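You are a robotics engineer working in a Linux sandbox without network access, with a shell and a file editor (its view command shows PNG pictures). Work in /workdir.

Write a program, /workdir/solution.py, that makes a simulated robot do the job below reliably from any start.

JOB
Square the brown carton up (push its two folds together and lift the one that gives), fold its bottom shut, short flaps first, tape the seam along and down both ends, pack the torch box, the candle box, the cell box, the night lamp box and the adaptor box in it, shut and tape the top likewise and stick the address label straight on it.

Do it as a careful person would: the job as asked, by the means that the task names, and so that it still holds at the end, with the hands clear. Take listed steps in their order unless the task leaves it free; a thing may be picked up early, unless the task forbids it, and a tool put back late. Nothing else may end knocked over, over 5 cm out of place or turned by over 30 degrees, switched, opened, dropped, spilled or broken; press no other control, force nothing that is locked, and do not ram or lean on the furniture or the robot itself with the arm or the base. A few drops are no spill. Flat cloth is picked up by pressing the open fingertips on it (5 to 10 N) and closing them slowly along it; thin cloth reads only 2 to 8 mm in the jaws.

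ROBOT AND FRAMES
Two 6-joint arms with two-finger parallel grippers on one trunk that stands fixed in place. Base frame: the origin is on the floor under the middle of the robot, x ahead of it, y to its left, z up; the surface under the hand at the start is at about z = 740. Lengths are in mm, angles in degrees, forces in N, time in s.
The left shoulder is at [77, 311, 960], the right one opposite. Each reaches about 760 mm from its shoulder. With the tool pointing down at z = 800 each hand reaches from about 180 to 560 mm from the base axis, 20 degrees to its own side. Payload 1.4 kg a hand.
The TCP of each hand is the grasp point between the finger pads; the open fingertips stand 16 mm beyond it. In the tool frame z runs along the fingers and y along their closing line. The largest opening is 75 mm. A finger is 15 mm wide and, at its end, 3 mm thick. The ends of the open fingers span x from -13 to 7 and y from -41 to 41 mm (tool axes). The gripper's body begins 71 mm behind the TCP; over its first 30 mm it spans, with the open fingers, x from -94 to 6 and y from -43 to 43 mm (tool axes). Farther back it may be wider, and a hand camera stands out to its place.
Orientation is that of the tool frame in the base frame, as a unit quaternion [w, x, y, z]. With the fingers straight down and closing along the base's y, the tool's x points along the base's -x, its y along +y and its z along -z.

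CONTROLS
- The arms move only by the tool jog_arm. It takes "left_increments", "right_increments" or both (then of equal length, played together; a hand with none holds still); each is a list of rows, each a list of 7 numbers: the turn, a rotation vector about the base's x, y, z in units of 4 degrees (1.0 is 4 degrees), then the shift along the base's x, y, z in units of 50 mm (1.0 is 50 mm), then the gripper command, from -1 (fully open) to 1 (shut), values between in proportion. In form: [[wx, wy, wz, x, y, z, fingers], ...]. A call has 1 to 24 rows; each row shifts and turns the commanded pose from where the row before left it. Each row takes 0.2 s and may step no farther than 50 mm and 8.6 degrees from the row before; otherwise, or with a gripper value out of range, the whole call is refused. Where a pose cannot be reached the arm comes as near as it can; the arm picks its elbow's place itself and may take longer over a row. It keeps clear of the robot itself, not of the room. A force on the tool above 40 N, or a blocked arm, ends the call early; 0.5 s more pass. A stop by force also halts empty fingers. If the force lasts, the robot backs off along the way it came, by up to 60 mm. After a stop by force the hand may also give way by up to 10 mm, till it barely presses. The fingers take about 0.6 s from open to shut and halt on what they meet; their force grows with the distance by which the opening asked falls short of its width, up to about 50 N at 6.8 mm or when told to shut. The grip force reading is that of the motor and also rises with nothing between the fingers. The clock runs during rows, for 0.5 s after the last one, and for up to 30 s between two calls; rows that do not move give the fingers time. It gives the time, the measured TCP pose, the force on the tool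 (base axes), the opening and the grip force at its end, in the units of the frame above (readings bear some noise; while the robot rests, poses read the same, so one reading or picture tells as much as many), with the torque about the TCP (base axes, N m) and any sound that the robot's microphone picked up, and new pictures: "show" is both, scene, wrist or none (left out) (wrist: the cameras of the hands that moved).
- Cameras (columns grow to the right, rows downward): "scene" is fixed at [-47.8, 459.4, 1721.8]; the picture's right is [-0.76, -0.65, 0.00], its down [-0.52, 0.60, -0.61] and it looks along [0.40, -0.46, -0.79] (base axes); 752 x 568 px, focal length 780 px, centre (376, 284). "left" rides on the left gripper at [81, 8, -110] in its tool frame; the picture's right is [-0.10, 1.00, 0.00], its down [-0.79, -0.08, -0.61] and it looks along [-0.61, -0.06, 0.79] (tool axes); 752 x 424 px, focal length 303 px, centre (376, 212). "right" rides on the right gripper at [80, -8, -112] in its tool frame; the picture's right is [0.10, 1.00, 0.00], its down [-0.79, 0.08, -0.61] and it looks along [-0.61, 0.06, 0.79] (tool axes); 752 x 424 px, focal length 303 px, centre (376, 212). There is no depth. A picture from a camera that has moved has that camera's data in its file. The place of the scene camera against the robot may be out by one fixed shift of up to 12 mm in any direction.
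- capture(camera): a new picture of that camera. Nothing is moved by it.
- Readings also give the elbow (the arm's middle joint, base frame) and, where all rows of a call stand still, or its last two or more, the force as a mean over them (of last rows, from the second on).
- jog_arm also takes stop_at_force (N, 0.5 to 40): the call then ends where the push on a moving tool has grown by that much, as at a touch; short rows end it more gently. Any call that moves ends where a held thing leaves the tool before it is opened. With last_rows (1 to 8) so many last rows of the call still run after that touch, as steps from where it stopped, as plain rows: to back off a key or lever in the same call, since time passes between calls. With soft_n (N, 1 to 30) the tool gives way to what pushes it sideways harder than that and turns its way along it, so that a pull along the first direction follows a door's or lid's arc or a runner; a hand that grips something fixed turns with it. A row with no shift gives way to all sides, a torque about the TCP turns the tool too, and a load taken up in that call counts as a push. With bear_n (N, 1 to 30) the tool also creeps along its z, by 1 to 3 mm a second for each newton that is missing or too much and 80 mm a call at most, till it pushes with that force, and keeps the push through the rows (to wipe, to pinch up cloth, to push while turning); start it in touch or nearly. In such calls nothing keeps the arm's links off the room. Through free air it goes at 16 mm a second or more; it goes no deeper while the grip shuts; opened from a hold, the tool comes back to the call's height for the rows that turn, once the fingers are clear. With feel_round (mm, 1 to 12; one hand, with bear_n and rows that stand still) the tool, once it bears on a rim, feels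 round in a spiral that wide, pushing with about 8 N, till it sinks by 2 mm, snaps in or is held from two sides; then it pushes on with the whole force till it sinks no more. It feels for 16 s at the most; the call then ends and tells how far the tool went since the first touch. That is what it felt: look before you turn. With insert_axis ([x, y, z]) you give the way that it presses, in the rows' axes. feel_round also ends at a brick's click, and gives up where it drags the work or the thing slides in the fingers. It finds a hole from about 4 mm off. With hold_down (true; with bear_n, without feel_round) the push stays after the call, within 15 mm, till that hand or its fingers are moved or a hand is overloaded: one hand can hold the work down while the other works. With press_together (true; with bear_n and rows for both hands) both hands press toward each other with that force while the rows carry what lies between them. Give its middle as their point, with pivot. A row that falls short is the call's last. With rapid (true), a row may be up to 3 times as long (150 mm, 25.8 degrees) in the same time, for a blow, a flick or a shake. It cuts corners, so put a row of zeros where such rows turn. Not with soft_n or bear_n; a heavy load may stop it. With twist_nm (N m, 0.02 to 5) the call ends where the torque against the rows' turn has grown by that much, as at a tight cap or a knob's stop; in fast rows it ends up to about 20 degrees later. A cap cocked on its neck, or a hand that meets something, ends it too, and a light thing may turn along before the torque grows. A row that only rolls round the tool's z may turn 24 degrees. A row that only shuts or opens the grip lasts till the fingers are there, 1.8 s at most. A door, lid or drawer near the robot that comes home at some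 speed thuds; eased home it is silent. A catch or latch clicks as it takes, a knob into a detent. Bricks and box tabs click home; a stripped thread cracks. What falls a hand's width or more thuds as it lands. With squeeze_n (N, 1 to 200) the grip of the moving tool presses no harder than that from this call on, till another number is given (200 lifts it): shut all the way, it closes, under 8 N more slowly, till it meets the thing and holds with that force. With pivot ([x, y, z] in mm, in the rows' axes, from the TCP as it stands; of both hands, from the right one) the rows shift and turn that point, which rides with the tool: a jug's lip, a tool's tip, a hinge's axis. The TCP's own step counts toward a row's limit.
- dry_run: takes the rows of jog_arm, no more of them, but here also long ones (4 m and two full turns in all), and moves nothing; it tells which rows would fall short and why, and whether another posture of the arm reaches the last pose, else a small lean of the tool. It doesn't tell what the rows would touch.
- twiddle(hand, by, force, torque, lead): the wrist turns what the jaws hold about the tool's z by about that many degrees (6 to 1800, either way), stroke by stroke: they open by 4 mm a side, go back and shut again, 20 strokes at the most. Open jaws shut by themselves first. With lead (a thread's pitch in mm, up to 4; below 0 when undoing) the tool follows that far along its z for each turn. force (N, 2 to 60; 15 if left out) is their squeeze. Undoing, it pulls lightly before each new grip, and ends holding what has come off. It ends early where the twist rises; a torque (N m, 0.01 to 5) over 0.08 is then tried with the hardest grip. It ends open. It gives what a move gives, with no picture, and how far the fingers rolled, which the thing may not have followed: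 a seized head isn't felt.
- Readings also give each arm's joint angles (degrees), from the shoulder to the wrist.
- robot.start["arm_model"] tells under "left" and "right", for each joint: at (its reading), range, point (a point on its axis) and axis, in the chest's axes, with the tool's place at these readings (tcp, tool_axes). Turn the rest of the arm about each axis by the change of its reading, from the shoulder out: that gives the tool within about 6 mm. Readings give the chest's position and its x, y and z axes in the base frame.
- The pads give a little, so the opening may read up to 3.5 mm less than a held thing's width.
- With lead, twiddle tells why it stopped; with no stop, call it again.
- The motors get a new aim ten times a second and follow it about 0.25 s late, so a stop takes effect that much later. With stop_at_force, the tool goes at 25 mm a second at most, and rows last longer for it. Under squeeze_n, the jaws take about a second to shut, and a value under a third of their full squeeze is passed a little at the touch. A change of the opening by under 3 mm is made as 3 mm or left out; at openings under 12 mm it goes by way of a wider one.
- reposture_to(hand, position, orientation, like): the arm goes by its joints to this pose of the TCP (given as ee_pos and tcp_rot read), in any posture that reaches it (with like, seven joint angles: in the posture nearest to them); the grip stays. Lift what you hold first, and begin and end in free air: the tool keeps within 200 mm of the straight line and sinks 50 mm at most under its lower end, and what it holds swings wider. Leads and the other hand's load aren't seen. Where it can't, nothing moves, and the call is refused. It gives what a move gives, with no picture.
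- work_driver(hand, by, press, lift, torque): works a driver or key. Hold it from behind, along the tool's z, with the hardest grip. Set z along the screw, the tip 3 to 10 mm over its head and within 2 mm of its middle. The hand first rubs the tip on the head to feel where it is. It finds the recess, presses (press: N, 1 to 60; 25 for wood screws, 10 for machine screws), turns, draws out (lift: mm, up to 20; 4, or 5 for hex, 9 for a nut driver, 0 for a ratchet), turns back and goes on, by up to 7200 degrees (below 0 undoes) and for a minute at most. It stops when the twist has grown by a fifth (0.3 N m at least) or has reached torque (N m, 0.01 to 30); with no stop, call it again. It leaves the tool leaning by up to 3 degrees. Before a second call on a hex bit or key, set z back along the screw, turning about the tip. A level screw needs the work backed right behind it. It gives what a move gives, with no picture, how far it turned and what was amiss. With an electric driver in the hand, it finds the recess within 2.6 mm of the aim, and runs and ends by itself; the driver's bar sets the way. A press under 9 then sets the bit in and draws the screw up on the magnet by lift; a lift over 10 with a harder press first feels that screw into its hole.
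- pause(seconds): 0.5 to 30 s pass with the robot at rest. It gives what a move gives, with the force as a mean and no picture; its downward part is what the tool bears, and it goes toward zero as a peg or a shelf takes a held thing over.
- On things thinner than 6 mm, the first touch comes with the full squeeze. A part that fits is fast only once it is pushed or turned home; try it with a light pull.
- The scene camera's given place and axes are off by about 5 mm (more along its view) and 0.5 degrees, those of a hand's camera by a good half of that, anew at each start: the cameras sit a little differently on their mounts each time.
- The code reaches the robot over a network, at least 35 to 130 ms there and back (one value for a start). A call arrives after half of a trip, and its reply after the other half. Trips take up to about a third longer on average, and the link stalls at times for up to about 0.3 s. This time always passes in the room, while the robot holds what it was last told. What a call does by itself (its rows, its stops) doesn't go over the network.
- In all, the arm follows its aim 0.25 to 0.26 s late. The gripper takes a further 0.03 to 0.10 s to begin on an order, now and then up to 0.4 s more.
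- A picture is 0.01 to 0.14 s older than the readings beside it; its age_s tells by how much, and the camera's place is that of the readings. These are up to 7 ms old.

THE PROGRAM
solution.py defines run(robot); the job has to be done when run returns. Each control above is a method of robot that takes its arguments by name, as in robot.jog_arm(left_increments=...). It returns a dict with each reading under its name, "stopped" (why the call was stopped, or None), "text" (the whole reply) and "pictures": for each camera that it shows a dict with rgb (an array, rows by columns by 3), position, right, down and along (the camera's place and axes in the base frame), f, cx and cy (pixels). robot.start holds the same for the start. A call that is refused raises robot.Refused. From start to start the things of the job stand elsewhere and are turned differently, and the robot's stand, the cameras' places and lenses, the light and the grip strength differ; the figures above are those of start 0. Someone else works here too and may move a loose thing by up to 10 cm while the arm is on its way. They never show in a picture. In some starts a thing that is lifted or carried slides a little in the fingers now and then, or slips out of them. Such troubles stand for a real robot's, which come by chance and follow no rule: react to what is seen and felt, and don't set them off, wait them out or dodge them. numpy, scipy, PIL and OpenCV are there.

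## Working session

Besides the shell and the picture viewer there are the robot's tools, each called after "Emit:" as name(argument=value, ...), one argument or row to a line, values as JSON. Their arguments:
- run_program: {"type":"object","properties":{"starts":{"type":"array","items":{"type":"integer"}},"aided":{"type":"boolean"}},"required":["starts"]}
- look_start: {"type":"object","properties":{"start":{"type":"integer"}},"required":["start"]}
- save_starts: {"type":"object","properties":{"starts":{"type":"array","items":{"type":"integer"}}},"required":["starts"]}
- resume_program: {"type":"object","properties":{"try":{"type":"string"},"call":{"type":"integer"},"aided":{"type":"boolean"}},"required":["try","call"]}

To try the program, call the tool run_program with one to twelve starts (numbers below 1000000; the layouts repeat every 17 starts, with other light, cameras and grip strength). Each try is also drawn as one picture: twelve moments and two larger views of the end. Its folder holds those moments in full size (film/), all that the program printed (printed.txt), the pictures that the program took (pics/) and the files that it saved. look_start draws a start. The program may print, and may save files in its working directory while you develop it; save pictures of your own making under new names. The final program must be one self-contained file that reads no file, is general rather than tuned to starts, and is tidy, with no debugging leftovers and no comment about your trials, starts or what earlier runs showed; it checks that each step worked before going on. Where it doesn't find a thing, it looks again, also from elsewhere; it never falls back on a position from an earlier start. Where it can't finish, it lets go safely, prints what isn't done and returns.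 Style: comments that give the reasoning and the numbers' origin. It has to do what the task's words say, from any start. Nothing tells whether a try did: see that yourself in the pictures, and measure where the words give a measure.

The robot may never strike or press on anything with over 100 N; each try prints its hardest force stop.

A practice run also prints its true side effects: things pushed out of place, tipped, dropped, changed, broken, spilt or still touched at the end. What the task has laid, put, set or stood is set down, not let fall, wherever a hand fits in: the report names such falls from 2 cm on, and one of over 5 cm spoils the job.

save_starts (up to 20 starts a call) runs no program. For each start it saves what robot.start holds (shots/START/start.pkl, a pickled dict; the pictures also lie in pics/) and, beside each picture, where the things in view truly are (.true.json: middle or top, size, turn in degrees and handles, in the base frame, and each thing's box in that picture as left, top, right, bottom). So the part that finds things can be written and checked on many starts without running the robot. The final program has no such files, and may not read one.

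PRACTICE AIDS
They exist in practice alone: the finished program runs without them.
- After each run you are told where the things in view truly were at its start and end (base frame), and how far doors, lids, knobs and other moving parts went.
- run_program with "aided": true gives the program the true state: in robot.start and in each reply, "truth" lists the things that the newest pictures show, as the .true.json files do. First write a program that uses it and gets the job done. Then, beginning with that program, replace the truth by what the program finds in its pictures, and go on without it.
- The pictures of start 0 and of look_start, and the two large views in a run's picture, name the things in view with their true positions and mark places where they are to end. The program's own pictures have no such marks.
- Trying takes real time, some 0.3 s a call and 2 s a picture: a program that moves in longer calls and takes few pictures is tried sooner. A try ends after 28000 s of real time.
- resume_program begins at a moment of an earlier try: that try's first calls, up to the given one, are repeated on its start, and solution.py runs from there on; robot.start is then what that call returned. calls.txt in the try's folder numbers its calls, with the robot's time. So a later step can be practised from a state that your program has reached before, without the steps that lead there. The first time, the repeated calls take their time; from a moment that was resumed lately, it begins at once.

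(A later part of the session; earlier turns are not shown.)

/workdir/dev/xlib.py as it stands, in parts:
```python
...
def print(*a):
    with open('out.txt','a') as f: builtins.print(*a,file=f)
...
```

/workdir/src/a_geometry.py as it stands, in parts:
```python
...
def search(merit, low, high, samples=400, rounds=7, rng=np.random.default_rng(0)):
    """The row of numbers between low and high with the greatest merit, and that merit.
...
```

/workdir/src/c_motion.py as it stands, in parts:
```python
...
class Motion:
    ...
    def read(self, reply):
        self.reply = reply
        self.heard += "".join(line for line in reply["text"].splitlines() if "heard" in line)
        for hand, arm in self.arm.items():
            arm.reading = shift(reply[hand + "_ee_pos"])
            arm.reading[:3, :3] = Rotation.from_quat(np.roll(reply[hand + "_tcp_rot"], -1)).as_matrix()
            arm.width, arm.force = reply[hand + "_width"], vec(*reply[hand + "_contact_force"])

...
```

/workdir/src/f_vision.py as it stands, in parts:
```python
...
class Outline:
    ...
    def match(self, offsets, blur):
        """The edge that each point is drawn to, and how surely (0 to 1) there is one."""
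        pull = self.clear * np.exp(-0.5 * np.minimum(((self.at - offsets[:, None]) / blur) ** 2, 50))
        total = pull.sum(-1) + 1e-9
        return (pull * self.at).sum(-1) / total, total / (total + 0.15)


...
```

View /tmp/m.png

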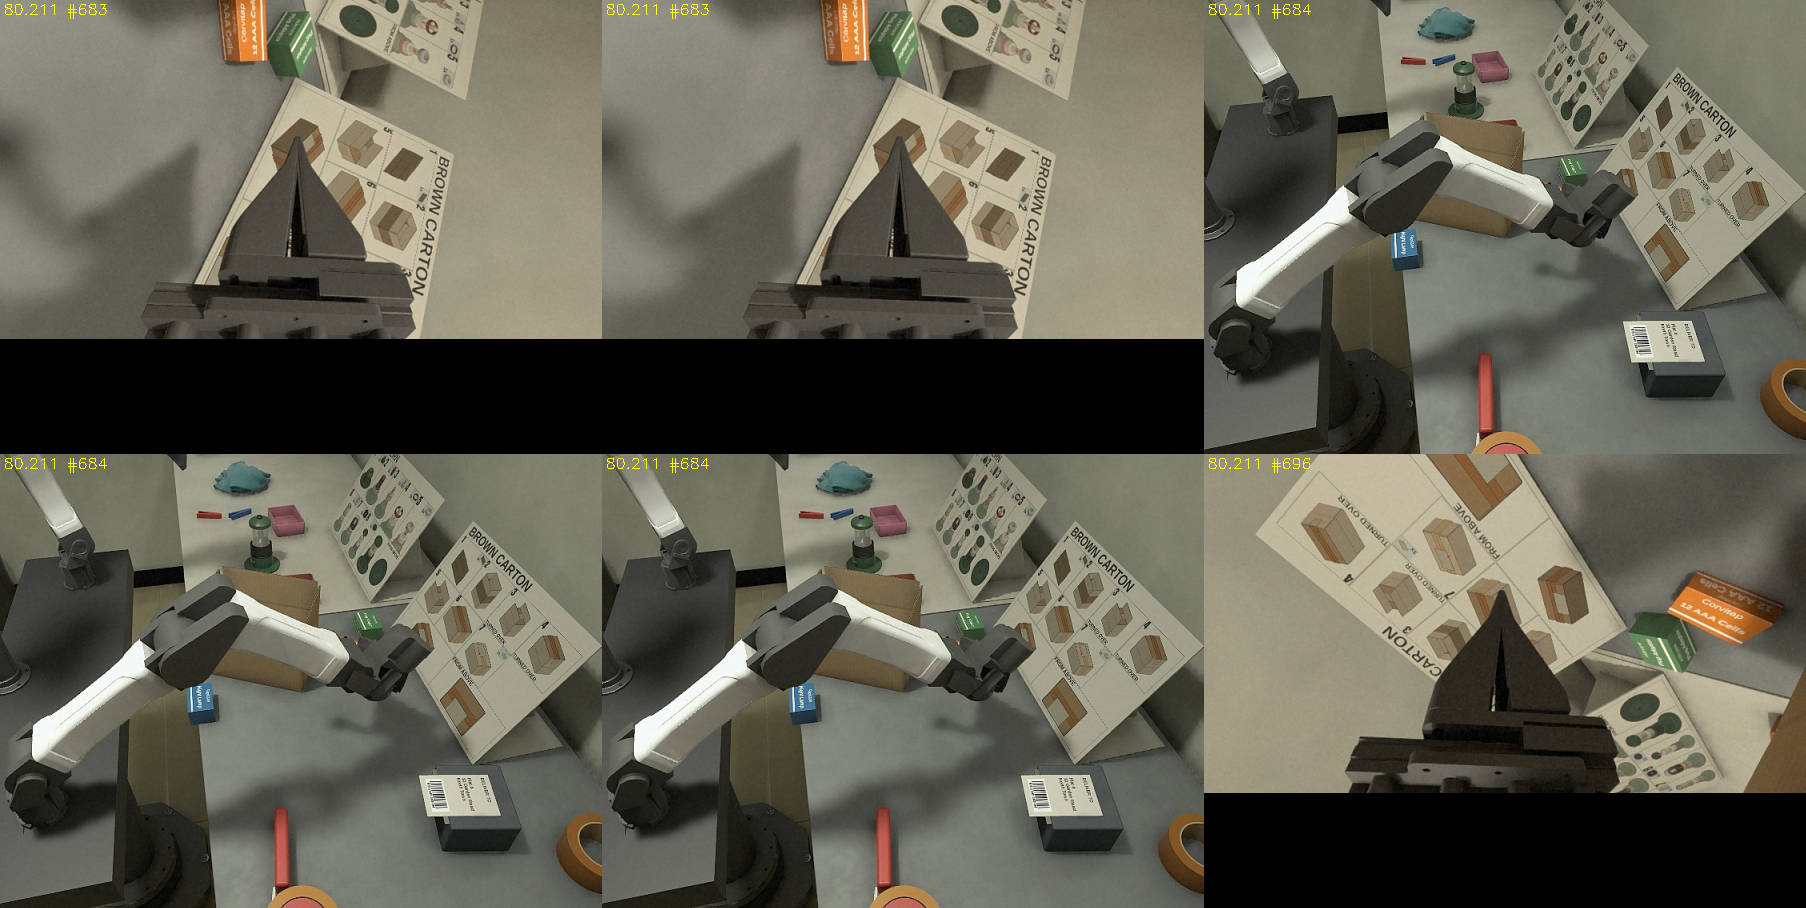

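```bash
cd /workdir; python - <<'E'
import glob,re
for f in sorted(glob.glob('runs/0[5-8]*/out.txt')):
    L=open(f).read().splitlines()
    for i,l in enumerate(L):
        m=re.match(r'\s*drag (.*?) (left|right) \[(.*?)\] risk (\S+)',l)
        if not m: continue
        name=m[1]
        b=[x for x in L[:i] if re.match(r'\s*see #\d+ '+name,x)]
        a=[x for x in L[i:i+6] if re.match(r'\s*see #\d+ '+name,x)]
        def P(x):
            r=re.search(r'\[(.*?)\]',x);return [float(v) for v in r[1].split()][:2]
        if a and b:
            p,q=P(b[-1]),P(a[0]);print(f[5:-8],name,m[2],' '.join(m[3].split()),m[4],'at',p,'moved',[q[0]-p[0],q[1]-p[1]])
E
grep -n "MOST_RISK" src/* | head -3; grep -v DEBUG src/e_plan.py | sed -n 1,60p
```

```text
067_start109 cell box right -14.8 -70. 47.9 51.6 0.78 at [655.0, 44.0] moved [-3.0, 1.0]
067_start115 gun right -70. 19.7 106.3 -1.6 0.23 at [559.0, -231.0] moved [-79.0, 10.0]
067_start118 candle box left -1.6 0.1 -55.3 55. 2.03 at [677.0, 79.0] moved [1.0, -7.0]
067_start118 night lamp box left -24.9 -44. -11.6 14. 0.88 at [571.0, 268.0] moved [-20.0, -44.0]
069_start118 candle box right 0.2 -4.1 72.5 71. -85.3 -0. 1.51 at [676.0, 79.0] moved [2.0, -7.0]
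069_start118 night lamp box left -29.2 -42.1 -16.5 14. -3.1 -0.3 0.80 at [569.0, 264.0] moved [-23.0, -42.0]
070_start126 adaptor box left -70. 12. -34.5 42.5 82. -0.3 0.43 at [707.0, 130.0] moved [-64.0, 12.0]
070_start129 cell box left 15.2 24.9 -70.6 46.3 -15.5 -0.3 1.05 at [611.0, 90.0] moved [-1.0, -1.0]
070_start129 cell box left 15.6 2. -62.8 47.3 -56.1 -0.3 1.07 at [610.0, 89.0] moved [3.0, 1.0]
070_start135 cell box left -18.8 35.8 1.1 42.5 -92.5 -0.1 0.86 at [724.0, 144.0] moved [-10.0, 26.0]
070_start135 cell box left -30.7 16.5 -41.4 45.3 76. -0.3 0.72 at [714.0, 170.0] moved [-2.0, 4.0]
070_start135 night lamp box left -11.6 -36.3 -22. 14.7 0.4 -0.3 1.01 at [565.0, 259.0] moved [-7.0, -35.0]
080_start205 night lamp box left -70. -70. 20.4 0.1 100. -0.3 0.26 at [465.0, 328.0] moved [-72.0, -67.0]
080_start205 adaptor box right -9.2 -70. 23.7 14.7 85.3 -0.3 0.39 at [514.0, 38.0] moved [-5.0, -67.0]
080_start205 adaptor box right -28.5 9.2 38.9 26.8 51.4 -0.2 1.00 at [596.0, -92.0] moved [-26.0, 8.0]
080_start208 adaptor box left -70. 13.1 7.4 1.8 -76.4 -0.3 0.31 at [530.0, 212.0] moved [-63.0, 12.0]
080_start211 cell box left 1. -24.8 -23.4 17.6 -27.6 -0.3 0.82 at [549.0, 126.0] moved [3.0, -30.0]
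080_start211 night lamp box left -70. -20. 5.5 0.2 -50.7 -0.3 0.29 at [456.0, 160.0] moved [-67.0, -21.0]
080_start211 night lamp box right -50.1 -54.3 20.6 13.9 58.4 -0.3 0.31 at [389.0, 139.0] moved [-46.0, -49.0]
080_start211 cell box right -6. -70. 55.5 52.8 -3. -0. 0.95 at [638.0, 71.0] moved [-1.0, 0.0]
080_start211 cell box right -0.9 -70. 54.1 51.6 -3.4 0.1 0.97 at [637.0, 71.0] moved [-2.0, 0.0]
080_start211 cell box right -3.5 -70. 54.6 52.2 -5.4 0.1 0.97 at [638.0, 70.0] moved [-2.0, 5.0]
080_start211 cell box right -2.6 -63.4 53.3 51.4 -2. 0.1 1.00 at [638.0, 70.0] moved [-2.0, 5.0]
080_start211 cell box right -5.9 -70. 55.5 52.9 -0.2 0.1 1.05 at [636.0, 75.0] moved [1.0, -4.0]
080_start211 cell box right -1.2 -70. 54.9 52.3 -6.2 0.1 0.97 at [638.0, 70.0] moved [-2.0, 4.0]
080_start211 cell box right -0.9 -70. 57.8 53.4 -2.3 -0.1 1.01 at [636.0, 74.0] moved [0.0, -1.0]
080_start211 cell box right -8.6 -70. 55.9 51.8 -4. 0.1 0.95 at [637.0, 69.0] moved [-1.0, 1.0]
080_start211 cell box right -3.8 -70. 55.4 52.1 -2.6 -0.1 0.94 at [636.0, 70.0] moved [1.0, 2.0]
080_start211 cell box right -3.3 -70. 54.9 52.2 -2.2 0.1 0.98 at [638.0, 70.0] moved [-2.0, 3.0]
080_start211 cell box right -6. -70. 55.5 52.2 -2.4 -0.1 1.01 at [636.0, 73.0] moved [0.0, 1.0]
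080_start211 cell box right -3.9 -70. 55.5 52.6 -3.7 -0.1 0.93 at [638.0, 70.0] moved [-3.0, -1.0]
080_start211 cell box right -3.6 -70. 54.7 51.1 -5.2 0.3 1.00 at [635.0, 69.0] moved [1.0, 6.0]
080_start220 adaptor box right -70. 26.9 34.1 46.3 -89.6 -0.3 0.62 at [702.0, -37.0] moved [-39.0, 17.0]
080_start220 cell box left -36.5 43.6 -39.3 46.9 78.5 -0.2 0.75 at [726.0, 149.0] moved [-4.0, 1.0]
080_start220 adaptor box right -29.7 -70. 52.1 62. -28.8 -0.1 0.75 at [680.0, 58.0] moved [-1.0, 2.0]
080_start220 adaptor box right -28. -70. 51.1 61.2 -27.8 -0.1 0.75 at [679.0, 60.0] moved [1.0, -1.0]
src/e_plan.py:6:MOST_RISK = 4.0     # the balls are generous, so this much is still no more than a graze
src/e_plan.py:37:def choose(risk, low, high, what, samples=300, rounds=7, most=MOST_RISK):
src/g_watch.py:272:        if value > MOST_RISK or norm(way(row)) < 15:
# ---------------------------------------------------------------------------------------------
# Planning. A step fixes where the fingertips go; how the hand leans and rolls there is searched
# for. Every near miss adds to a risk, which reaches 1 where something would touch.
# ---------------------------------------------------------------------------------------------

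MOST_RISK = 4.0     # the balls are generous, so this much is still no more than a graze
DOWNWARD = vec(0, 0, -1)
FINGER_COUNT = 2 * len(FINGER)
HAND_COUNT = FINGER_COUNT + len(PALM)
UPPER_ARM = slice(HAND_COUNT, HAND_COUNT + len(ARM[0][1]))
ARM_COUNT = HAND_COUNT + sum(len(balls) for _, balls in ARM)


def nearness(gap, scale):
    """The risk of a gap: 1 at a touch, and about a third of that for each `scale` more."""
    return np.exp(np.minimum(-np.asarray(gap, float) / scale, 200))


def sparse(balls):
    """Fewer balls for the fingers, enough to keep two arms apart."""
    return np.concatenate([balls[..., :FINGER_COUNT:3, :], balls[..., FINGER_COUNT:, :]], -2)


def near(blocks, balls):
    """Those of the blocks that any of the balls may come close to."""
    low, high = (f(balls[..., :3].reshape(-1, 3), 0) for f in (np.min, np.max))
    return [(pose, half) for pose, half in blocks
            if pose.ndim > 2 or norm(origin(pose) - np.clip(origin(pose), low, high)) < norm(half) + 70]


def least(risk, low, high, samples=300, rounds=7):
    """The least risk that is found between the bounds, and its row of numbers."""
    row, merit = search(lambda rows: -np.log(risk(rows) + 1e-6), low, high, samples, rounds)
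    return np.exp(-merit), row


def choose(risk, low, high, what, samples=300, rounds=7, most=MOST_RISK):
    """The least risky row of numbers between the bounds. A poor one is searched for again."""
    found = []
    for effort in (1, 2, 3):
        found.append(least(risk, low, high, samples * effort, rounds * effort))
        value, row = min(found, key=lambda pair: pair[0])
        if value < 0.5 * effort:
            break
    if value > most:
        raise Trouble("no room to " + what)
    return row


def touching(attitude, point, way, opening=0):
    """The pose of this attitude in which the fingertips, coming along `way`, touch the point;
    and where they do, in the tool frame."""
    attitude = shift(-origin(attitude)) @ attitude
    balls = hand_balls(opening)[[0, 2, 5, len(FINGER), len(FINGER) + 2, len(FINGER) + 5]]
    ahead = rotate(inverse(attitude), way)
    share = np.exp(ahead @ balls[:, :3].T + balls[:, 3])
    mean = share / share.sum(-1, keepdims=True) @ balls
    spot = mean[..., :3] + mean[..., 3:] * ahead
    return shift(point) @ attitude @ shift(-spot), spot
```

```bash
cd /workdir; grep -v DEBUG src/h_carton.py | sed -n 1,400p
```

```text
# ---------------------------------------------------------------------------------------------
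# Squaring the carton up. It lies flat on one long wall. The hands push its two folds together,
# and the right one lifts its fold as that gives. Dead flat, the folds are in line and only jam;
# so it is first opened a little with the left hand on the ledge that shows of the lower layer.
# A row is the left hand's (lean, tilt, place) and the right one's (pitch, place).
# ---------------------------------------------------------------------------------------------

LEDGE = -(DEPTH / 2 + FLAP)     # where the lower long flap ends, 4 mm beyond the short one on it
CAGE = 29.5, 51.0               # how far from the fold the fingertips lie on its two walls
BESIDE = 27.0                   # drawn out this far, the lower finger passes the fold by 1 cm
AJAR = 7.0                      # from this angle on, the folds give to a push
CRACKED = 36.0                  # any wider, and the upper layer meets the hand on the ledge
WALL_STOP = 135.0               # creases spring back by a third, so from here to square
# 20 N let the table's friction take the other hand's push. The tips' sloping end would slide off
# the ledge without a push ahead.
PINNING = vec(4, 0, -20)
SQUARING_BOUNDS = {False: ((17, -35, -20, -10, -42), (24, 15, 35, 45, -30)),    # flat
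                   True: ((-15, -25, 0, -10, -42), (45, 25, 0, 45, 20))}        # ajar
SLIDING = (-200, -200, -30), (200, 200, 30)     # how far the carton may first be shifted and turned


def pin(bed, row, ahead, height):
    """Shut fingertips on the ledge, turned by 9 degrees so that their roots clear the rising flaps."""
    attitude = bed @ ry(-row[..., 0]) @ rx(row[..., 1]) @ rz(-99) @ DOWN
    return touching(attitude, place(bed, vec(LEDGE + ahead, row[..., 2], height)), DOWNWARD)


def chock(bed, row, angle, out=0, height=0):
    """Shut fingertips on the table, against the lower fold. They lean away as its wall rises."""
    attitude = bed @ rx(-max(0, angle - 58)) @ ry(-row[..., 0]) @ rz(row[..., 1]) @ DOWN
    return touching(attitude, place(bed, vec(row[..., 4], LENGTH / 2 + 9 + out, height)), DOWNWARD)


def cage_width(angle):
    """The fingers open with the fold; held still, they would wedge on it."""
    return min(norm(vec(CAGE[1] - CAGE[0] * cos(max(angle, 55)), CAGE[0] * sin(max(angle, 55)))), FULL_OPENING)


def cage(bed, row, angle, out=0):
    """The lower finger lies on the rising wall, the upper one on the wall that it lifts."""
    pitch, along, steep = row[..., 3], row[..., 4], max(angle, 55)
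    lean = atan2(CAGE[0] * sin(steep), CAGE[1] - CAGE[0] * cos(steep))
    point = vec(along, CAGE[0] * cos(steep) - LENGTH / 2 - WIDTH * cos(angle) - out * cos(angle / 2),
                max(7 * (angle > AJAR), 2 * CARD + WIDTH * sin(angle) + out * sin(angle / 2) - CAGE[0] * sin(steep)))
    spot = vec(10 * np.tanh(pitch / 5) - 3, -cage_width(angle) / 2, TIP)
    return bed @ shift(point) @ rx(lean) @ ry(-pitch) @ DOWN @ shift(-spot), spot


def crowding(bot, balls):
    """The risk for a carton that takes up these balls. A box only costs the work of moving it."""
    return nearness(gaps(balls, bot.blocks("carton", *BOXES) + BODY).min(-1), 4) + sum(
        0.15 * above(-gaps(balls, bot.things[name].blocks()).min(-1), -12, 6) for name in BOXES if name in bot.things)


def make_room(bot, balls):
    """Move the boxes that lie where these balls are."""
    for name in BOXES:
        if name in bot.things and gaps(balls, bot.things[name].blocks()).min() < 3:
            move_box(bot, name, balls)
            bot.rest("left")


def sweep(carton):
    """Balls that fill what the carton takes up while it is squared, in the frame of its bed.
    The hands push it up to 2 cm ahead."""
    left_hand = [vec(np.linspace(LEDGE, -LEDGE, 7), LENGTH / 2 + 25, 35, 15),
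                 vec((-20, 15, 50), LENGTH / 2 + 80, 45, 20)]
    return np.vstack([fill(carton.lying(shift(ahead, 0, 0), angle).blocks(), spacing) for angle, spacing, ahead
                      in ((2, 60, 0), (25, 120, 20), (45, 120, 20), (90, 250, 10), (WALL_STOP, 250, 0))] + left_hand)


def squaring_risk(bot, bed, start, rows):
    """The risk in opening the carton from the angle `start`, with its lower wall at `bed`."""
    others, ajar = bot.blocks("carton"), start > AJAR
    best, play = ((0, 0, 0, 0, -15), (25, 25, 1, 20, 25)) if ajar else ((17, 0, 20, 0, -35), (2, 15, 20, 20, 20))
    total = 0.02 * (((rows[:, :5] - best) / play) ** 2).sum(-1)
    for angle in (start, 50, 100, WALL_STOP) if ajar else (start, 25):
        tools = {"right": cage(bed, rows, angle, BESIDE * (angle == start))[0]}
        openings = {"left": 0, "right": cage_width(angle)}
        if angle <= 100:
            tools["left"] = (chock(bed, rows, angle) if ajar else pin(bed, rows, -12 * (angle == start), CARD))[0]
        walls = [(bed @ pose, half) for pose, half in bot.things["carton"].lying(np.eye(4), angle).blocks()]
        pushes = {"left": (PINNING / (1 + (ajar or angle == start)), vec(0, 0, TIP))}
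        total = total + 0.7 * bot.risk(tools, openings, others, walls, alone=angle > 100, pushes=pushes)
    # Afterwards a hand has to get at the flaps, between them and the robot's deck.
    total = total + (not ajar) * nearness(place(bed, (LEDGE, 0, 0))[..., 0] - 242, 10)
    return total + nearness(bot.table_margin(place_all(bed, vec(LEDGE - 12, (-20, 40), 0))), 5)


def slide_carton(bot, goal, room):
    """Draw the flat carton over the table with the fingertips of both hands pressed on it, after
    clearing its way and the balls of `room`."""
    carton = bot.things["carton"]
    bed, flat = carton.bed(), fill(carton.lying(np.eye(4), 2).blocks(), 40)
    step = inverse(bed) @ goal

    def way(share, early):
        """Each of the two shifts and the turn may come early or late, to get round what is near."""
        done = share + early * min(share, 1 - share)
        return bed @ shift(origin(step) * done) @ rz(rotation_vector(step)[2] * done[..., 2])

    def passing(early):
        return np.concatenate([move_balls(way(share, early), flat) for share in np.linspace(0.2, 0.8, 5)], -2)

    early = least(lambda rows: crowding(bot, passing(rows)) + 0.02 * norm(rows), (-1,) * 3, (1,) * 3, 60, 3)[1]
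    make_room(bot, np.vstack([passing(early), room]))

    def touches(rows, share):
        found = {}
        for hand, row in zip(HANDS, np.split(rows, 2, -1)):
            frame = way(share, early) @ shift(row[..., 0], -WIDTH / 2 - 120 * MIRROR[hand], 3 * CARD)
            found[hand] = touching(frame @ rz(row[..., 1]) @ ry(-row[..., 2]) @ DOWN, origin(frame), DOWNWARD, 40)
        return found

    def tools(rows, share, height=0):
        return {hand: raised(height) @ pose for hand, (pose, _) in touches(rows, share).items()}

    def risk(rows):
        return (sum(bot.risk(tools(rows, share), 40, bot.blocks("carton")) for share in (0, 0.5, 1))
                + 0.03 * ((rows / ((50, 200, 20) * 2)) ** 2).sum(-1))

    rows = choose(risk, (-40, -110, -10) * 2, (90, 110, 35) * 2, "slide the carton", 500, 9)
    for hand, tool in tools(rows, 0, 25 + WIDTH * sin(carton.corner)).items():
        bot.travel(hand, tool, opening=40)
    for before, share, force in ((0, 0, 0), (0, 0, 8), (0, 0.5, 8), (0.5, 1, 8), (0.5, 1, 3)):
        # The friction of card on the table is 0.4.
        drags = {hand: 0.4 * unit(origin(tools(rows, share)[hand] - tools(rows, before)[hand])) for hand in HANDS}
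        bot.move(tools(rows, share), {hand: (force * (DOWNWARD + drags[hand]), spot)
                                      for hand, (_, spot) in touches(rows, share).items()}, 60)
    bot.move(tools(rows, 1, 35 + WIDTH * sin(carton.corner)), speed=150)
    bot.things["carton"] = carton.lying(goal, carton.corner)


def look_at_lying(bot):
    """Measure the carton on its side, however far it has opened."""
    carton = bot.things["carton"]
    guesses = [carton.lying(carton.bed(), angle) for angle in (2, 20, 40, 60, 85)]
    return bot.look("carton", HANDS, carton_freedom(15, 0, 0), guesses)


def plan_squaring(bot):
    """The hands' row for the carton where it lies, after sliding it if they have no room there."""
    for bearable in (0.45, 0.9, 1.5, np.inf):
        carton = look_at_lying(bot)
        bed, (low, high) = carton.bed(), SQUARING_BOUNDS[carton.corner > AJAR]

        def beds(rows):
            return bed @ shift(rows[..., 5], rows[..., 6], 0) @ rz(rows[..., 7])

        def risk(rows):
            return (squaring_risk(bot, beds(rows), 2, rows) + 0.05 * norm(rows[:, 5:] / (60, 60, 15))
                    + crowding(bot, move_balls(beds(rows), sweep(carton))))

        here = partial(squaring_risk, bot, bed, carton.corner)
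        # Sliding presses it flat again, so once it has begun to open more is put up with.
        stay = carton.corner > 25 or (least(here, low, high)[0] / (4 if carton.corner > 4 else 1)
                                      + crowding(bot, move_balls(bed, sweep(carton))) < bearable)
        goal = bed if stay else beds(choose(risk, *np.hstack([SQUARING_BOUNDS[False], SLIDING]), "square up", 600, 10))
        # Boxes are easier to get at now than when the carton stands next to them.
        room = np.vstack([move_balls(goal, sweep(carton)), work_place(bot, Carton(np.eye(4)))[1]])
        if stay:
            make_room(bot, room)
            if carton.corner < AJAR:
                fetch_boxes(bot, room)
            return choose(here, low, high, "square up")
        slide_carton(bot, goal, room)


def pin_ledge(bot, bed, row):
    """Feel for the table, slide in until the upper layer stops the fingertips, and go down.
    How far down they get tells what they are on. Gives how far ahead they are."""
    def feel(ahead, force):
        pose, spot = pin(bed, row, ahead, 0)
        bot.move({"left": pose}, {"left": (rotate(bed, force), spot)}, 40)
        return place(inverse(bed) @ bot.arm["left"].pose, spot) - (LEDGE, 0, 0)

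    bot.settle({"left": pin(bed, row, -12, 8)[0]}, 2.5)
    table, height, edge = feel(-12, (0, 0, -8))[2], 7.0, 0.0
    for _ in range(3):
        bot.move({"left": pin(bed, row, edge - 10, table + height + 3)[0]}, speed=40)
        bot.settle({"left": pin(bed, row, edge - 8, table + height)[0]}, 1.0)
        bot.move({"left": pin(bed, row, edge + 3, table + height)[0]}, speed=20)
        reached, _, level = feel(edge + 5, (0.7, 0, -8)) - (0, 0, table)
        if 1.4 < level < 5.2:
            return reached
        bot.move({"left": pin(bed, row, reached, table + 14)[0]}, speed=40)
        height, edge = (height - 2.5, edge) if level > CARD else (height + 2, reached + 5)
    raise Trouble("the lower layer could not be pinned")


def raise_fold(bot, row, angles, inward, left_hand=None, bending=2.5):
    """Lift the caged fold through these angles, while the left hand does what `left_hand` gives
    for each: a pose and a push. The push down the wall keeps the fold in the fingers, and the one
    along the arc bends the creases. Gives what the latter has come to, or 0 if the fold slips or jams."""
    carton = bot.things["carton"]
    bed = carton.bed()
    for angle in angles:
        pose, spot = cage(bed, row, angle)
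        bot.arm["right"].opening = cage_width(angle - 5)
        poses, pushes = {"right": pose}, {"right": (rotate(bed @ rx(-angle), (0, inward(angle), bending)), spot)}
        if left_hand:
            poses["left"], pushes["left"] = left_hand(angle)
        done = bot.move(poses, pushes, 50)
        bot.things["carton"] = carton.lying(bed, angle)
        astray = rotate(inverse(bed @ rx(-angle)), place(bot.arm["right"].pose, spot) - place(pose, spot))
        if max(astray[1], -astray[2]) > 18 or not done:
            return 0
        bending = np.clip(bending - 0.1 * astray[2], 2, 2.5 + angle / 25)    # the hand gives by 0.1 N a mm
    return bending


def meet_fold(bot, row):
    """Bring the lower finger under the fold."""
    carton, arm = bot.things["carton"], bot.arm["right"]
    bed, spot = carton.bed(), cage(np.eye(4), row, carton.corner)[1]

    def at(out, height=0):
        return raised(height) @ cage(bed, row, carton.corner, out)[0]

    bot.fingers("right", cage_width(carton.corner), squeeze=14, rows=1)     # so that the fold can open them
    bot.move({"right": at(BESIDE, 8)}, learn=0.8)
    if carton.corner > AJAR:
        bot.move({"right": at(18)}, speed=40)
        bot.move({"right": at(0)}, {"right": (rotate(bed, (0, 4, 0)), spot)}, 40)
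        return
    # The flat fold is only 5 mm off the table, on which the rubber fingertip would stick.
    # So the finger feels for the table, and comes in just above it.
    bot.press("right", (at(BESIDE), spot), 2, 30)
    table = place(arm.pose - at(BESIDE), spot)[2]
    bot.move({"right": at(BESIDE, table + 5)}, speed=40)
    bot.settle({"right": at(21, table + 2)}, 1.0)
    bot.move({"right": at(11, table + 2)}, speed=25)
    bot.move({"right": at(6, table)}, {"right": (rotate(bed, (0, 2.5, -0.5)), spot)}, 40)


def leave_fold(bot, row, kept):
    """Let the walls spring back to the share of their angle that they keep, and take the hand off."""
    carton = bot.things["carton"]
    bed, rest = carton.bed(), kept * carton.corner
    bot.move({"right": [cage(bed, row, angle, 6)[0] for angle in np.linspace(carton.corner, rest - 4, 5)[1:]]
              + [raised(up) @ cage(bed, row, rest - 4, out)[0] for out, up in ((22, 0), (38, 3), (44, 25))]})
    bot.things["carton"] = carton.lying(bed, rest)


def crack_open(bot, row):
    """Lift the fold of the dead flat carton a little, so that its folds are no longer in line."""
    bed = bot.things["carton"].bed()
    ahead = pin_ledge(bot, bed, row)
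    pose, spot = pin(bed, row, ahead, CARD)
    bot.move({"left": pose}, {"left": (rotate(bed, PINNING), spot)}, 60)
    meet_fold(bot, row)
    if raise_fold(bot, row, (13, 25, CRACKED), lambda angle: 2 + angle / 20):
        bot.wait(5)
    leave_fold(bot, row, 0.38)
    bot.lift_off({"left": [pin(bed, row, ahead - 2, 8)[0], pin(bed, row, -15, 16)[0], pin(bed, row, -22, 70)[0]]})


def push_open(bot, row):
    """Push the two folds together, and take the one that rises past square."""
    bed, start = bot.things["carton"].bed(), bot.things["carton"].corner

    def inward(angle):
        """At first the push has to point below the other fold, or the carton only tips. Once the
        wall is upright, it presses the carton on the table and frees the left hand."""
        return np.interp(angle, (25, 45, 75, 100, 112, WALL_STOP), (9, 6, 6, 12, 9, 3.5))

    def chocking(angle):
        pose, spot = chock(bed, row, angle)
        return pose, (rotate(bed, (0, -0.6 * inward(angle) * cos(angle), -10)), spot)

    bot.settle({"left": chock(bed, row, start, 0, 6)[0]}, 2)
    bot.press("left", chock(bed, row, start), 10)
    meet_fold(bot, row)
    bending = raise_fold(bot, row, np.linspace(start, 100, int(abs(100 - start) / 13) + 2)[1:], inward, chocking)
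    angle = bot.things["carton"].corner
    if not bending:     # without the left hand, a jammed carton would shoot away
        leave_fold(bot, row, 0.45)
    bot.move({"left": [chock(bed, row, angle, 6, 8)[0], chock(bed, row, angle, 25, 50)[0]]})
    bot.rest("left")
    if bending:
        bending = raise_fold(bot, row, (112, 124, WALL_STOP), inward, None, min(bending, 3.5))
        bot.wait(8 if bending else 1)
        leave_fold(bot, row, 0.68 if bending else 0.5)


def square_up(bot, attempt):
    """Work on the carton until it is seen to stay within 10 degrees of square by itself."""
    for _ in range(4):
        row = plan_squaring(bot)
        bed, start = bot.things["carton"].bed(), bot.things["carton"].corner
        bot.travel("right", raised(45) @ cage(bed, row, start, BESIDE)[0], opening=cage_width(start))
        bot.travel("left", (chock(bed, row, start, 8, 45) if start > AJAR else pin(bed, row, -18, 30))[0], opening=0)
        bot.confirm_carton()
        (push_open if start > AJAR else crack_open)(bot, row)
        if bot.things["carton"].corner > 70 and look_at_lying(bot).corner > 80:
            return
    raise Trouble("the carton does not stay square")


# ---------------------------------------------------------------------------------------------
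# Moving and turning the squared carton.
# ---------------------------------------------------------------------------------------------


def carry_carton(bot, goals):
    """Pinch one of the upper flaps and set the carton down at one of the goals. If no hand
    can turn a lying carton that far, it is stood up where it is."""
    carton, others = bot.things["carton"], bot.blocks("carton")
    shape = carton.but(pose=np.eye(4))
    rim = fill(shape.blocks(), 110)

    def way(goal, row, share):
        lift = row[..., 3] * min(1, 8 * share, 8 - 8 * share)
        return raised(lift) @ grounded(carton, between(carton.pose, goal, share))

    def pinch(side, row, out=0, slant=0):
        return (shape.flap(side) @ shift(CARD / 2, row[..., 0], FLAP - 10) @ ry(slant) @ raised(out) @ rx(row[..., 1])
                @ rz(90 + 180 * np.round(row[..., 2])) @ DOWN)

    def risk(hand, side, goal, rows):
        total = 0.02 * ((rows / (100, 60, 100, 50, 15)) ** 2).sum(-1)
        for share, out in ((0, 42), (0, 0), (0.2, 0), (0.45, 0), (0.8, 0), (1, 0), (1, 42)):
            at = carton.but(pose=way(goal, rows, share))
            tool = at.pose @ pinch(side, rows, out, rows[:, 4] * (share == 0))
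            touched = [(side, UPPER)] + [((side + 2) % 4, UPPER)] * (share == 1)    # as the fingers open
            total = total + 0.5 * bot.risk({hand: tool}, 36 * (share in (0, 1)), others + at.blocks(touched),
                                           [at.panel(*flap) for flap in touched], alone=True)
            if 0 < share < 1:
                total = total + nearness(gaps(move_balls(at.pose, rim), others + BODY).min(-1), 5)
        return total

    bounds = (-65, -70, 0, 14, 0), (65, 70, 1, 100, 22)
    # The tube hangs from its highest flap. Once that is folded, any flap that stands ajar will do.
    ajar = carton.flaps[UPPER] < 70
    heights = ajar * [origin(carton.flap(side))[2] for side in range(4)]
    sides = np.flatnonzero((heights > heights.max() - 20) | ajar & (carton.flaps[UPPER] > 30))
    options = [(0, goal) for goal in goals]
    if abs(carton.pose[2, 2]) < 0.5:
        hinge = unit(np.cross(carton.pose[:3, 2], goals[0][:3, 2]))
        options.append((0.7, Thing(carton.pose, []).varied(np.r_[0, 0, 0, 90 * hinge]).pose))
    _, hand, side, goal = min(((cost + least(partial(risk, hand, side, goal), *bounds, 120, 3)[0], hand, side, goal)
                               for cost, goal in options for hand in HANDS for side in sides), key=lambda o: o[0])
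    row = choose(partial(risk, hand, side, goal), *bounds, "carry the carton")
    bot.rest(OTHER[hand])
    bot.travel(hand, carton.pose @ pinch(side, row, 45, row[4]), opening=45)
    bot.confirm_carton()
    bot.settle({hand: carton.pose @ pinch(side, row, 0, row[4])}, 3)
    if bot.fingers(hand, 0) < 0.5:
        raise Trouble("the flap was missed")
    try:
        bot.move({hand: [way(goal, row, share) @ pinch(side, row) for share in np.linspace(0.2, 0.88, 7)]}, speed=120)
        bot.move({hand: raised(8) @ way(goal, row, 1) @ pinch(side, row)}, learn=0.9)
        bot.move({hand: raised(-2) @ way(goal, row, 1) @ pinch(side, row)}, speed=40)
    except Trouble:
        carton.pose = min(carton.pose, grounded(carton, goal),
                          key=lambda pose: norm(origin(pose @ pinch(side, row) - bot.arm[hand].pose)))
        raise
    bot.fingers(hand, 36)
    carton.pose = grounded(carton, goal)
    bot.relax(hand)
    bot.move({hand: carton.pose @ pinch(side, row, 48)}, speed=150)


def tip_over(bot):
    """Lay the carton on its far wall. A finger of each hand presses on a long wall; between these
    two points the carton swings as they lift its near end over the far one."""
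    carton, others = bot.things["carton"], bot.blocks("carton")
    start, foot = carton.pose, shift(LENGTH / 2, 0, LEDGE)

    def way(angle, lift=0):
        return raised(lift) @ start @ shift(-TIP_BACK * min(angle / 65, 1), 0, 0) @ foot @ ry(angle) @ inverse(foot)

    def touch(hand, row, angle, lift=0, out=0):
        side, flipped = -MIRROR[hand], np.round(row[..., 3])
        spot = vec(0, side * (1 - 2 * flipped) * FULL_OPENING / 2, TIP)     # the outer finger's pad
        attitude = (shift(-origin(start)) @ start @ ry(row[..., 0] + row[..., 2] * angle / 90)
                    @ rx(-side * row[..., 1]) @ rz(180 * flipped) @ DOWN)
        point = place(way(angle, lift), (20 - LENGTH / 2, side * (WIDTH / 2 + CARD + out), 15))
        return shift(point) @ attitude @ shift(-spot), spot

    def risk(rows):
        total = 0.1 * ((rows[:, [1, 5]] / 30) ** 2 + (rows[:, [2, 6]] / 90 - 1) ** 2).mean(-1)
        for angle in (0, 45, 90):
            tools = {hand: touch(hand, r, angle, 0, 12)[0] for hand, r in zip(HANDS, np.split(rows, 2, -1))}
            total = total + 0.5 * bot.risk(tools, FULL_OPENING, others + carton.but(pose=way(angle)).blocks())
        return total

    rows = choose(risk, (-80, 10, 0, 0) * 2, (0, 45, 90, 1) * 2, "turn the carton over", 900, 14)
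    rows = dict(zip(HANDS, np.split(rows, 2)))

    def poses(*steps):
        return {hand: [touch(hand, row, *step)[0] for step in steps] for hand, row in rows.items()}

    bot.rest("right")
    for hand, (pose,) in poses((0, 30, 20)).items():
        bot.travel(hand, pose, opening=FULL_OPENING)
    bot.confirm_carton()
    bot.settle({hand: pose for hand, (pose,) in poses((0, 0, 10)).items()}, 2.5)
    # The pads bear the carton's 1.1 N at a squeeze of 4 N; under more the soft wrists buckle.
    for steps, borne, speed in (([(0, 0)], 0, 40), ([(10, 0), (20, 0)], 0.3, 40),
```

```bash
cd /workdir; grep -v DEBUG src/h_carton.py | sed -n 400,500p; echo ......; grep -v DEBUG src/i_tape.py | sed -n 1,190p
```

```text
    for steps, borne, speed in (([(0, 0)], 0, 40), ([(10, 0), (20, 0)], 0.3, 40),
                                ([(35, 5), (50, 10), (65, 10)], 0.5, 80), ([(75, 0), (90, -3)], 0, 50)):
        bot.move(poses(*steps), {hand: (rotate(start, (0, 4 * MIRROR[hand], borne)), touch(hand, row, 0)[1])
                                 for hand, row in rows.items()}, speed)
    bot.move(poses((90, 0, 15), (90, 0, 28)))
    bot.things["carton"] = carton.but(pose=way(90))
    if bot.look("carton", HANDS, carton_freedom(3, 2), [carton]).pose[2, 2] > 0.5:
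        raise Trouble("the carton did not tip over")


def bring_to_work(bot):
    """Carry the empty carton to its work place, if it isn't there. It is the same both ways round."""
    for _ in range(3):
        carton = bot.things["carton"]
        if carton.pose[2, 2] > 0.5 and carton.pose[0, 0] - 0.6 * carton.pose[1, 0] < 0:
            carton.pose, carton.flaps = carton.pose @ rz(180), np.roll(carton.flaps, 2, 1)
        goal, room = work_place(bot, carton.but(pose=np.eye(4)))
        bot.work_pose = goal
        make_room(bot, room)
        if carton.away_from(carton.but(pose=goal)) < 35:
            return
        carry_carton(bot, [goal, goal @ rz(180)])
        bot.look("carton", HANDS, carton_freedom())
    raise Trouble("the carton does not stand in its place")


def back_to_work(bot, attempt):
    """Bring the carton back if it has been pushed away or over, and still has a flap to take it by.
    After two attempts, the work goes on wherever it stands."""
    carton = bot.look("carton", HANDS, carton_freedom(3, 15)) if attempt else bot.things["carton"]
    for _ in range(2):
        crowded = past_shoulder(carton.pose) < min(-15, past_shoulder(bot.work_pose) - 15)
        astray = attempt < 2 and (crowded or carton.away_from(carton.but(pose=bot.work_pose)) > 60)
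        if (astray or carton.pose[2, 2] < 0.5) and carton.flaps[UPPER].min() < 70:
            carry_carton(bot, [bot.work_pose])
            carton = bot.look("carton", HANDS, carton_freedom(3, 15))
    if carton.pose[2, 2] < 0.5:
        raise Trouble("the carton lies on its side")


def stand_up(bot, attempt):
    """Stand the tube on its top flaps, with those of its bottom in the air."""
    if attempt:
        bot.look("carton", HANDS, carton_freedom())
    bring_to_work(bot)


def turn_over(bot, attempt):
    """Stand the carton on its taped bottom. That has no flap to take it by, so it is tipped first."""
    if bot.look("carton", HANDS, carton_freedom(3, 2)).flaps[UPPER].min() > 45:
        if bot.things["carton"].pose[2, 2] > 0.5:
            tip_over(bot)
        carton = bot.things["carton"]       # from here on its top flaps are the upper ones
        bot.things["carton"] = carton.but(pose=carton.pose @ ry(180), corner=180 - carton.corner,
                                          flaps=np.repeat([[0.0], [90.0]], 4, 1))
    bring_to_work(bot)
    spread_flaps(bot, [LEFT, RIGHT], 3)     # the boxes have to pass between them
    spread_flaps(bot, [NEAR, FAR], 6)


# ---------------------------------------------------------------------------------------------
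# Folding flaps. A crease that is held for some seconds keeps 0.6 of its bend. A long flap jams
# on a short one that stands up by more than a few degrees, a short one on a long one that leans in.
# ---------------------------------------------------------------------------------------------

KEPT, OVERFOLD, SHUT = 0.58, 150.0, 89.0
FOLDING_STEPS = 5, 12, 20, 30, 42, 60, 76, 86, 96, 115, 132, 143
FORK = 34.0             # the opening with which the fingers straddle a flap


def resistance(side, angle):
    """The newtons at the fingertips that a crease takes. It is as strong as it is long."""
    return np.interp(angle, (0, 12, 25, 60, 80), (1.5, 4.3, 6.3, 6.3, 5.2)) * (1 if side in (LEFT, RIGHT) else 0.72)


class Pusher:
    """A hand that folds one flap to the angle `last`. Its fingers straddle the flap and the outer
    one pushes with its pad: on the slippery back of a finger, the tube would slide and fold flat.
    Above the flap they shut, and roll so that the palm fits between the other flaps. A row is the
    hand's lean, tilt and roll, each at first and at last, and its place along the flap. A first
    roll below 0 means the other finger."""

    def __init__(self, hand, carton, side, last, row):
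        self.hand, self.carton, self.side, self.last, self.row = hand, carton, side, last, row
        self.angle = carton.flaps[UPPER, side]
        self.extra = 0.0        # the push that this flap has needed beyond its usual resistance
        self.bearing = 0.0      # the weight that the hand puts on it while it holds it

    def flap(self, angle):
        return self.carton.flap(self.side, UPPER, angle)

    def opening(self, angle):
        return FORK * (angle <= 60)

    def touch(self, angle, out=0):
        row, flap, share = self.row, self.flap(angle), max(angle, 0) / self.last
        lean, tilt = (row[..., i] + (row[..., i + 1] - row[..., i]) * share for i in (0, 2))
        finger = np.sign(row[..., 4])
        roll = 78 * finger + row[..., 4] + row[..., 5] * np.interp(angle, (60, min(self.last, 115)), (0, 1))
        attitude = self.carton.wall(self.side) @ ry(lean) @ rx(tilt) @ rz(roll) @ DOWN
        # Near the flap's edge the push is light; later the tips keep further from slipping off it.
......
# ---------------------------------------------------------------------------------------------
# Taping. The gun is drawn toward the robot: up the far wall, along the seam, down the near wall.
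# A stage of that stroke is the roller's middle (along the seam, above the top) and the gun's pitch.
# ---------------------------------------------------------------------------------------------

TOP = DEPTH / 2 + 2                             # the shut flaps' outer face, from the middle
END = LENGTH / 2 + CARD + ROLLER_RADIUS         # the roller's middle when it touches an end wall
TIP_BACK = 140.0                                # the carton is drawn back by this as it tips over
HOLD = 22.0                                     # newtons; their friction on the table outdoes the gun's push
# The handle is held next to the roll, near the gun's balance point. The arm can make the stroke
# only with its camera over the roll, but can't turn that far to a gun that points away from it.
WORK_GRIP = shift(45, 0, -2) @ DOWN @ rz(180)
PLAIN_GRIP = shift(42, 0, -2) @ ry(-17) @ DOWN      # leaning, it reaches further
PARKING = (240, -640, -140), (520, -150, 120)       # bounds on the gun's place and heading
APPROACH = [(END + 25, 70, 85), (END + 25, 0, 85), (END + 12, -47, 85)]
ROUND_FAR_EDGE = [(END + 2, -12, 85), (END + 2, 12, 80), (104, 18, 75)]
SEAM = [(104, 72), (80, 72), (60, 72), (20, 62), (-25, 55), (-60, 55), (-85, 50), (-103, 45)]
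CHANGE_OVER = (60, 12, 72)      # here the left hand makes way for the gun
ROUND_NEAR_EDGE = [(-103, 16, 45), (-END - 10, 16, 45), (-END - 12, -22, 45)]
TEAR_OFF = [(-END - 25, -45, 56), (-END - 35, 20, 75), (-END - 35, 60, 75), (-END - 35, 100, 75)]


def gun_pose(top, along, height, pitch, skew=0, tilt=0):
    return top @ shift(along, 0, height) @ rz(skew) @ rx(tilt) @ ry(pitch) @ rx(90) @ shift(-ROLLER)


def past_shoulder(pose):
    """How far to the right of the left shoulder the seam of a carton at this pose points. The gun
    is drawn along that line, and from -45 on its handle would meet the left arm."""
    return place(inverse(pose), ARM_BASE["left"])[..., 1]


def work_place(bot, shape):
    """Where to stand a carton of this shape, so that it can be folded and taped; and balls that
    fill the room which it needs there."""
    level, shut = origin(grounded(shape, np.eye(4)))[2], shape.folded(range(4), 90)
    fixed, gun = bot.blocks("carton", *BOXES), fill(Gun(inverse(WORK_GRIP)).blocks(), 45)
    on_flaps = level > TABLE + DEPTH
    room = [block((0, 0, 0), (LENGTH + 20, WIDTH + 20, 40)),
            block((115, 0, 0), (80, WIDTH + 10, 40)) if on_flaps else block((0, 0, 20), (LENGTH + 90, 70, 40))]
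    room = np.vstack([move_balls(raised(TABLE + 20 - level), fill(room, 40)), fill(shape.blocks()[1::3], 80)])

    def poses(rows):
        return shift(rows[..., 0], rows[..., 1], level) @ rz(rows[..., 2])

    def risk(rows):
        at = poses(rows)
        # Both arms reach all four flaps best in the middle, with the seam running ahead and right.
        total = 0.1 * (((rows - (425, 15, -32)) / (60, 60, 12)) ** 2).sum(-1) + crowding(bot, move_balls(at, room))
        total = total + nearness(past_shoulder(at) + 45, 15)
        total = total + nearness(bot.table_margin(place_all(at, 0.7 * corners(shape.blocks()))), 6)
        # The longest reach is to the far flap, or down into the carton when it stands upright.
        hand, tool = ("right", shift(105, 0, 135) @ rx(25)) if on_flaps else ("left", shift(10, 0, 40))
        total = total + nearness(bot.arm[hand].joints(at @ tool @ DOWN)[1], 10)
        for stage in APPROACH + [CHANGE_OVER, (-60, 12, 55), (-END - 12, -50, 45)] + TEAR_OFF[::3]:
            tool = gun_pose(at @ raised(TOP), *stage) @ WORK_GRIP
            total = total + bot.risk({"right": tool}, HANDLE[1], fixed, shut.but(pose=at).blocks(),
                                     {"right": gun}, alone=True, margin=4)
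        return total

    goal = poses(choose(risk, (300, -150, -60), (520, 150, -10), "stand the carton"))
    return goal, move_balls(goal, room)


def pick_gun(bot, grip):
    """Take the gun by its handle and lift it. It must have been looked at."""
    right = bot.arm["right"]
    bot.hover("right", "gun", lambda gun: gun.pose @ grip @ raised(-55))
    tool = bot.things["gun"].pose @ grip
    bot.settle({"right": tool})
    if abs(bot.fingers("right", 0) - np.abs(grip[:3, 1]) @ HANDLE) > 6:
        raise Trouble("the gun's handle was missed")
    bot.things["gun"].pose = tool @ shift(0, origin(inverse(tool) @ right.pose)[1], 0) @ inverse(grip)
    bot.take("right", "gun", (vec(0, 0, GUN_WEIGHT), place(inverse(grip), GUN_BALANCE)))
    if bot.gun_home is None:
        bot.gun_home = bot.picked_from
    bot.move({"right": raised(45) @ tool}, speed=60, learn=0.7)


def put_gun(bot, pose):
    """Lay the gun down at this pose. The table takes its weight before the fingers open."""
    right = bot.arm["right"]
    tool = pose @ inverse(right.held.pose)
    bot.travel("right", raised(45) @ tool, 150)
    bot.settle({"right": raised(12) @ tool})
    bot.move({"right": tool}, speed=40)
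    right.weight = NO_PUSH
    bot.relax("right")
    bot.move({"right": tool}, speed=40)
    bot.release("right")
    bot.move({"right": tool @ raised(-65)}, speed=150)
    bot.things["gun"] = Gun(pose if pose[2, 2] < 0.5 else levelled(pose, GUN_LEVEL))


def lying_at(rows):
    return shift(rows[..., 0], rows[..., 1], GUN_LEVEL) @ rz(rows[..., 2])


def parking_risk(bot, at, grips=(PLAIN_GRIP, WORK_GRIP)):
    """The gun is to lie out of the carton's way, where the hand can take these grips."""
    blocks, balls = bot.blocks("gun"), move_balls(at, fill(Gun(np.eye(4)).blocks(), 45))
    carton, label = bot.things["carton"], bot.things["feeder"].pose
    needed = [(levelled(carton.pose) @ shift(30, 0, 0), vec(170, 110, 150)),
              (label @ shift(-80, 0, 0), vec(60, 40, 80))]
    total = nearness(gaps(balls, blocks).min(-1) - 5, 6) + 0.3 * nearness(gaps(balls, needed).min(-1), 30)
    total = total + nearness(bot.table_margin(place_all(at, vec([50, 130, 235], 0, 0))), 10)
    return total + sum(bot.risk({"right": at @ grip}, FULL_OPENING, blocks, alone=True) for grip in grips)


def plan_gun_move(bot, goal):
    """The grip for `move_gun`, and where it puts the gun. A row is the hand's place along the handle,
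    its lean and which way round it is; then a parking place.

    A fall can leave the gun on its wrong side, from where it is stood on its nose; or on edge, from
    where it is laid down so far aslant that it sinks onto its right side."""
    gun = bot.things["gun"]
    blocks, lie = bot.blocks("gun"), gun.lie()
    turn = {0: np.eye(4), 90: rx(-40), 180: ON_NOSE, 270: rx(40)}[lie]

    def grips(rows):
        spot = shift(rows[..., 0], 0, 0) @ rx(lie)
        height = np.maximum(-2, TABLE + TIP + 3 - origin(gun.pose @ spot)[..., 2])
        return spot @ raised(height) @ ry(-rows[..., 1]) @ DOWN @ rz(180 * (rows[..., 2] > 0))

    def goals(rows):
        return grounded(gun, lying_at(rows[..., 3:]) @ turn) if goal is None else goal

    def risk(rows):
        total = 0.05 * (((rows[:, :2] - (42, 17)) / (15, 30)) ** 2).sum(-1)
        for at, obstacles in ((gun.pose, blocks + gun.blocks()[1:]), (goals(rows), blocks)):
            for out in (0, -55):
                tool = at @ grips(rows) @ raised(out)
                total = total + 0.7 * bot.risk({"right": tool}, FULL_OPENING, obstacles, alone=True)
        if goal is None:
            total = total + parking_risk(bot, lying_at(rows[:, 3:]), () if lie else (PLAIN_GRIP, WORK_GRIP))
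        return total

    row = choose(risk, (0, -20, -1, *PARKING[0]), (25 if lie else 42, 60, 1, *PARKING[1]), "move the gun", 1200, 9)
    return grips(row), goals(row)


def move_gun(bot, goal=None):
    """Carry the gun to the goal, or else to a parking place. Where there is no room for any grip,
    it is dragged out first."""
    for last in (False, False, True):
        try:
            grip, goal = plan_gun_move(bot, goal)
            break
        except Trouble:
            if last or not bot.drag("gun"):
                raise
    pick_gun(bot, grip)
    put_gun(bot, goal)


def find_gun(bot, fit_for):
    """Look at the gun, and move it until it lies on its side at a pose that is `fit_for` use."""
    for _ in range(4):
        gun = bot.look("gun", ["right"])
        if gun.lie() == 0 and fit_for(gun.pose):
            return
        move_gun(bot)
    raise Trouble("the gun can't be laid ready")


def take_gun(bot):
    """Take the gun as it is held for taping."""
    find_gun(bot, lambda pose: bot.risk({"right": pose @ WORK_GRIP}, FULL_OPENING, bot.blocks("gun")) < 1.5)
    pick_gun(bot, WORK_GRIP)


def park_gun(bot, attempt):
    """Lay the gun down out of the way, where both of its grips can be taken."""
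    if bot.arm["right"].held:
        row = choose(lambda rows: parking_risk(bot, lying_at(rows)), *PARKING, "lay the gun down", 900)
        put_gun(bot, lying_at(row))
    else:
        find_gun(bot, lambda pose: parking_risk(bot, pose, ()) < 0.5)


def return_gun(bot, attempt):
    """Put the gun back as it first lay."""
    find_gun(bot, lambda pose: bot.risk({"right": pose @ PLAIN_GRIP}, FULL_OPENING, bot.blocks("gun")) < 1.5)
    move_gun(bot, bot.gun_home)
    bot.glance("gun", ["right", "scene"])
    if norm(place(bot.things["gun"].pose, ROLL) - place(bot.gun_home, ROLL)) > 20:
        raise Trouble("the gun is not back in its place")


class Stroke:
```

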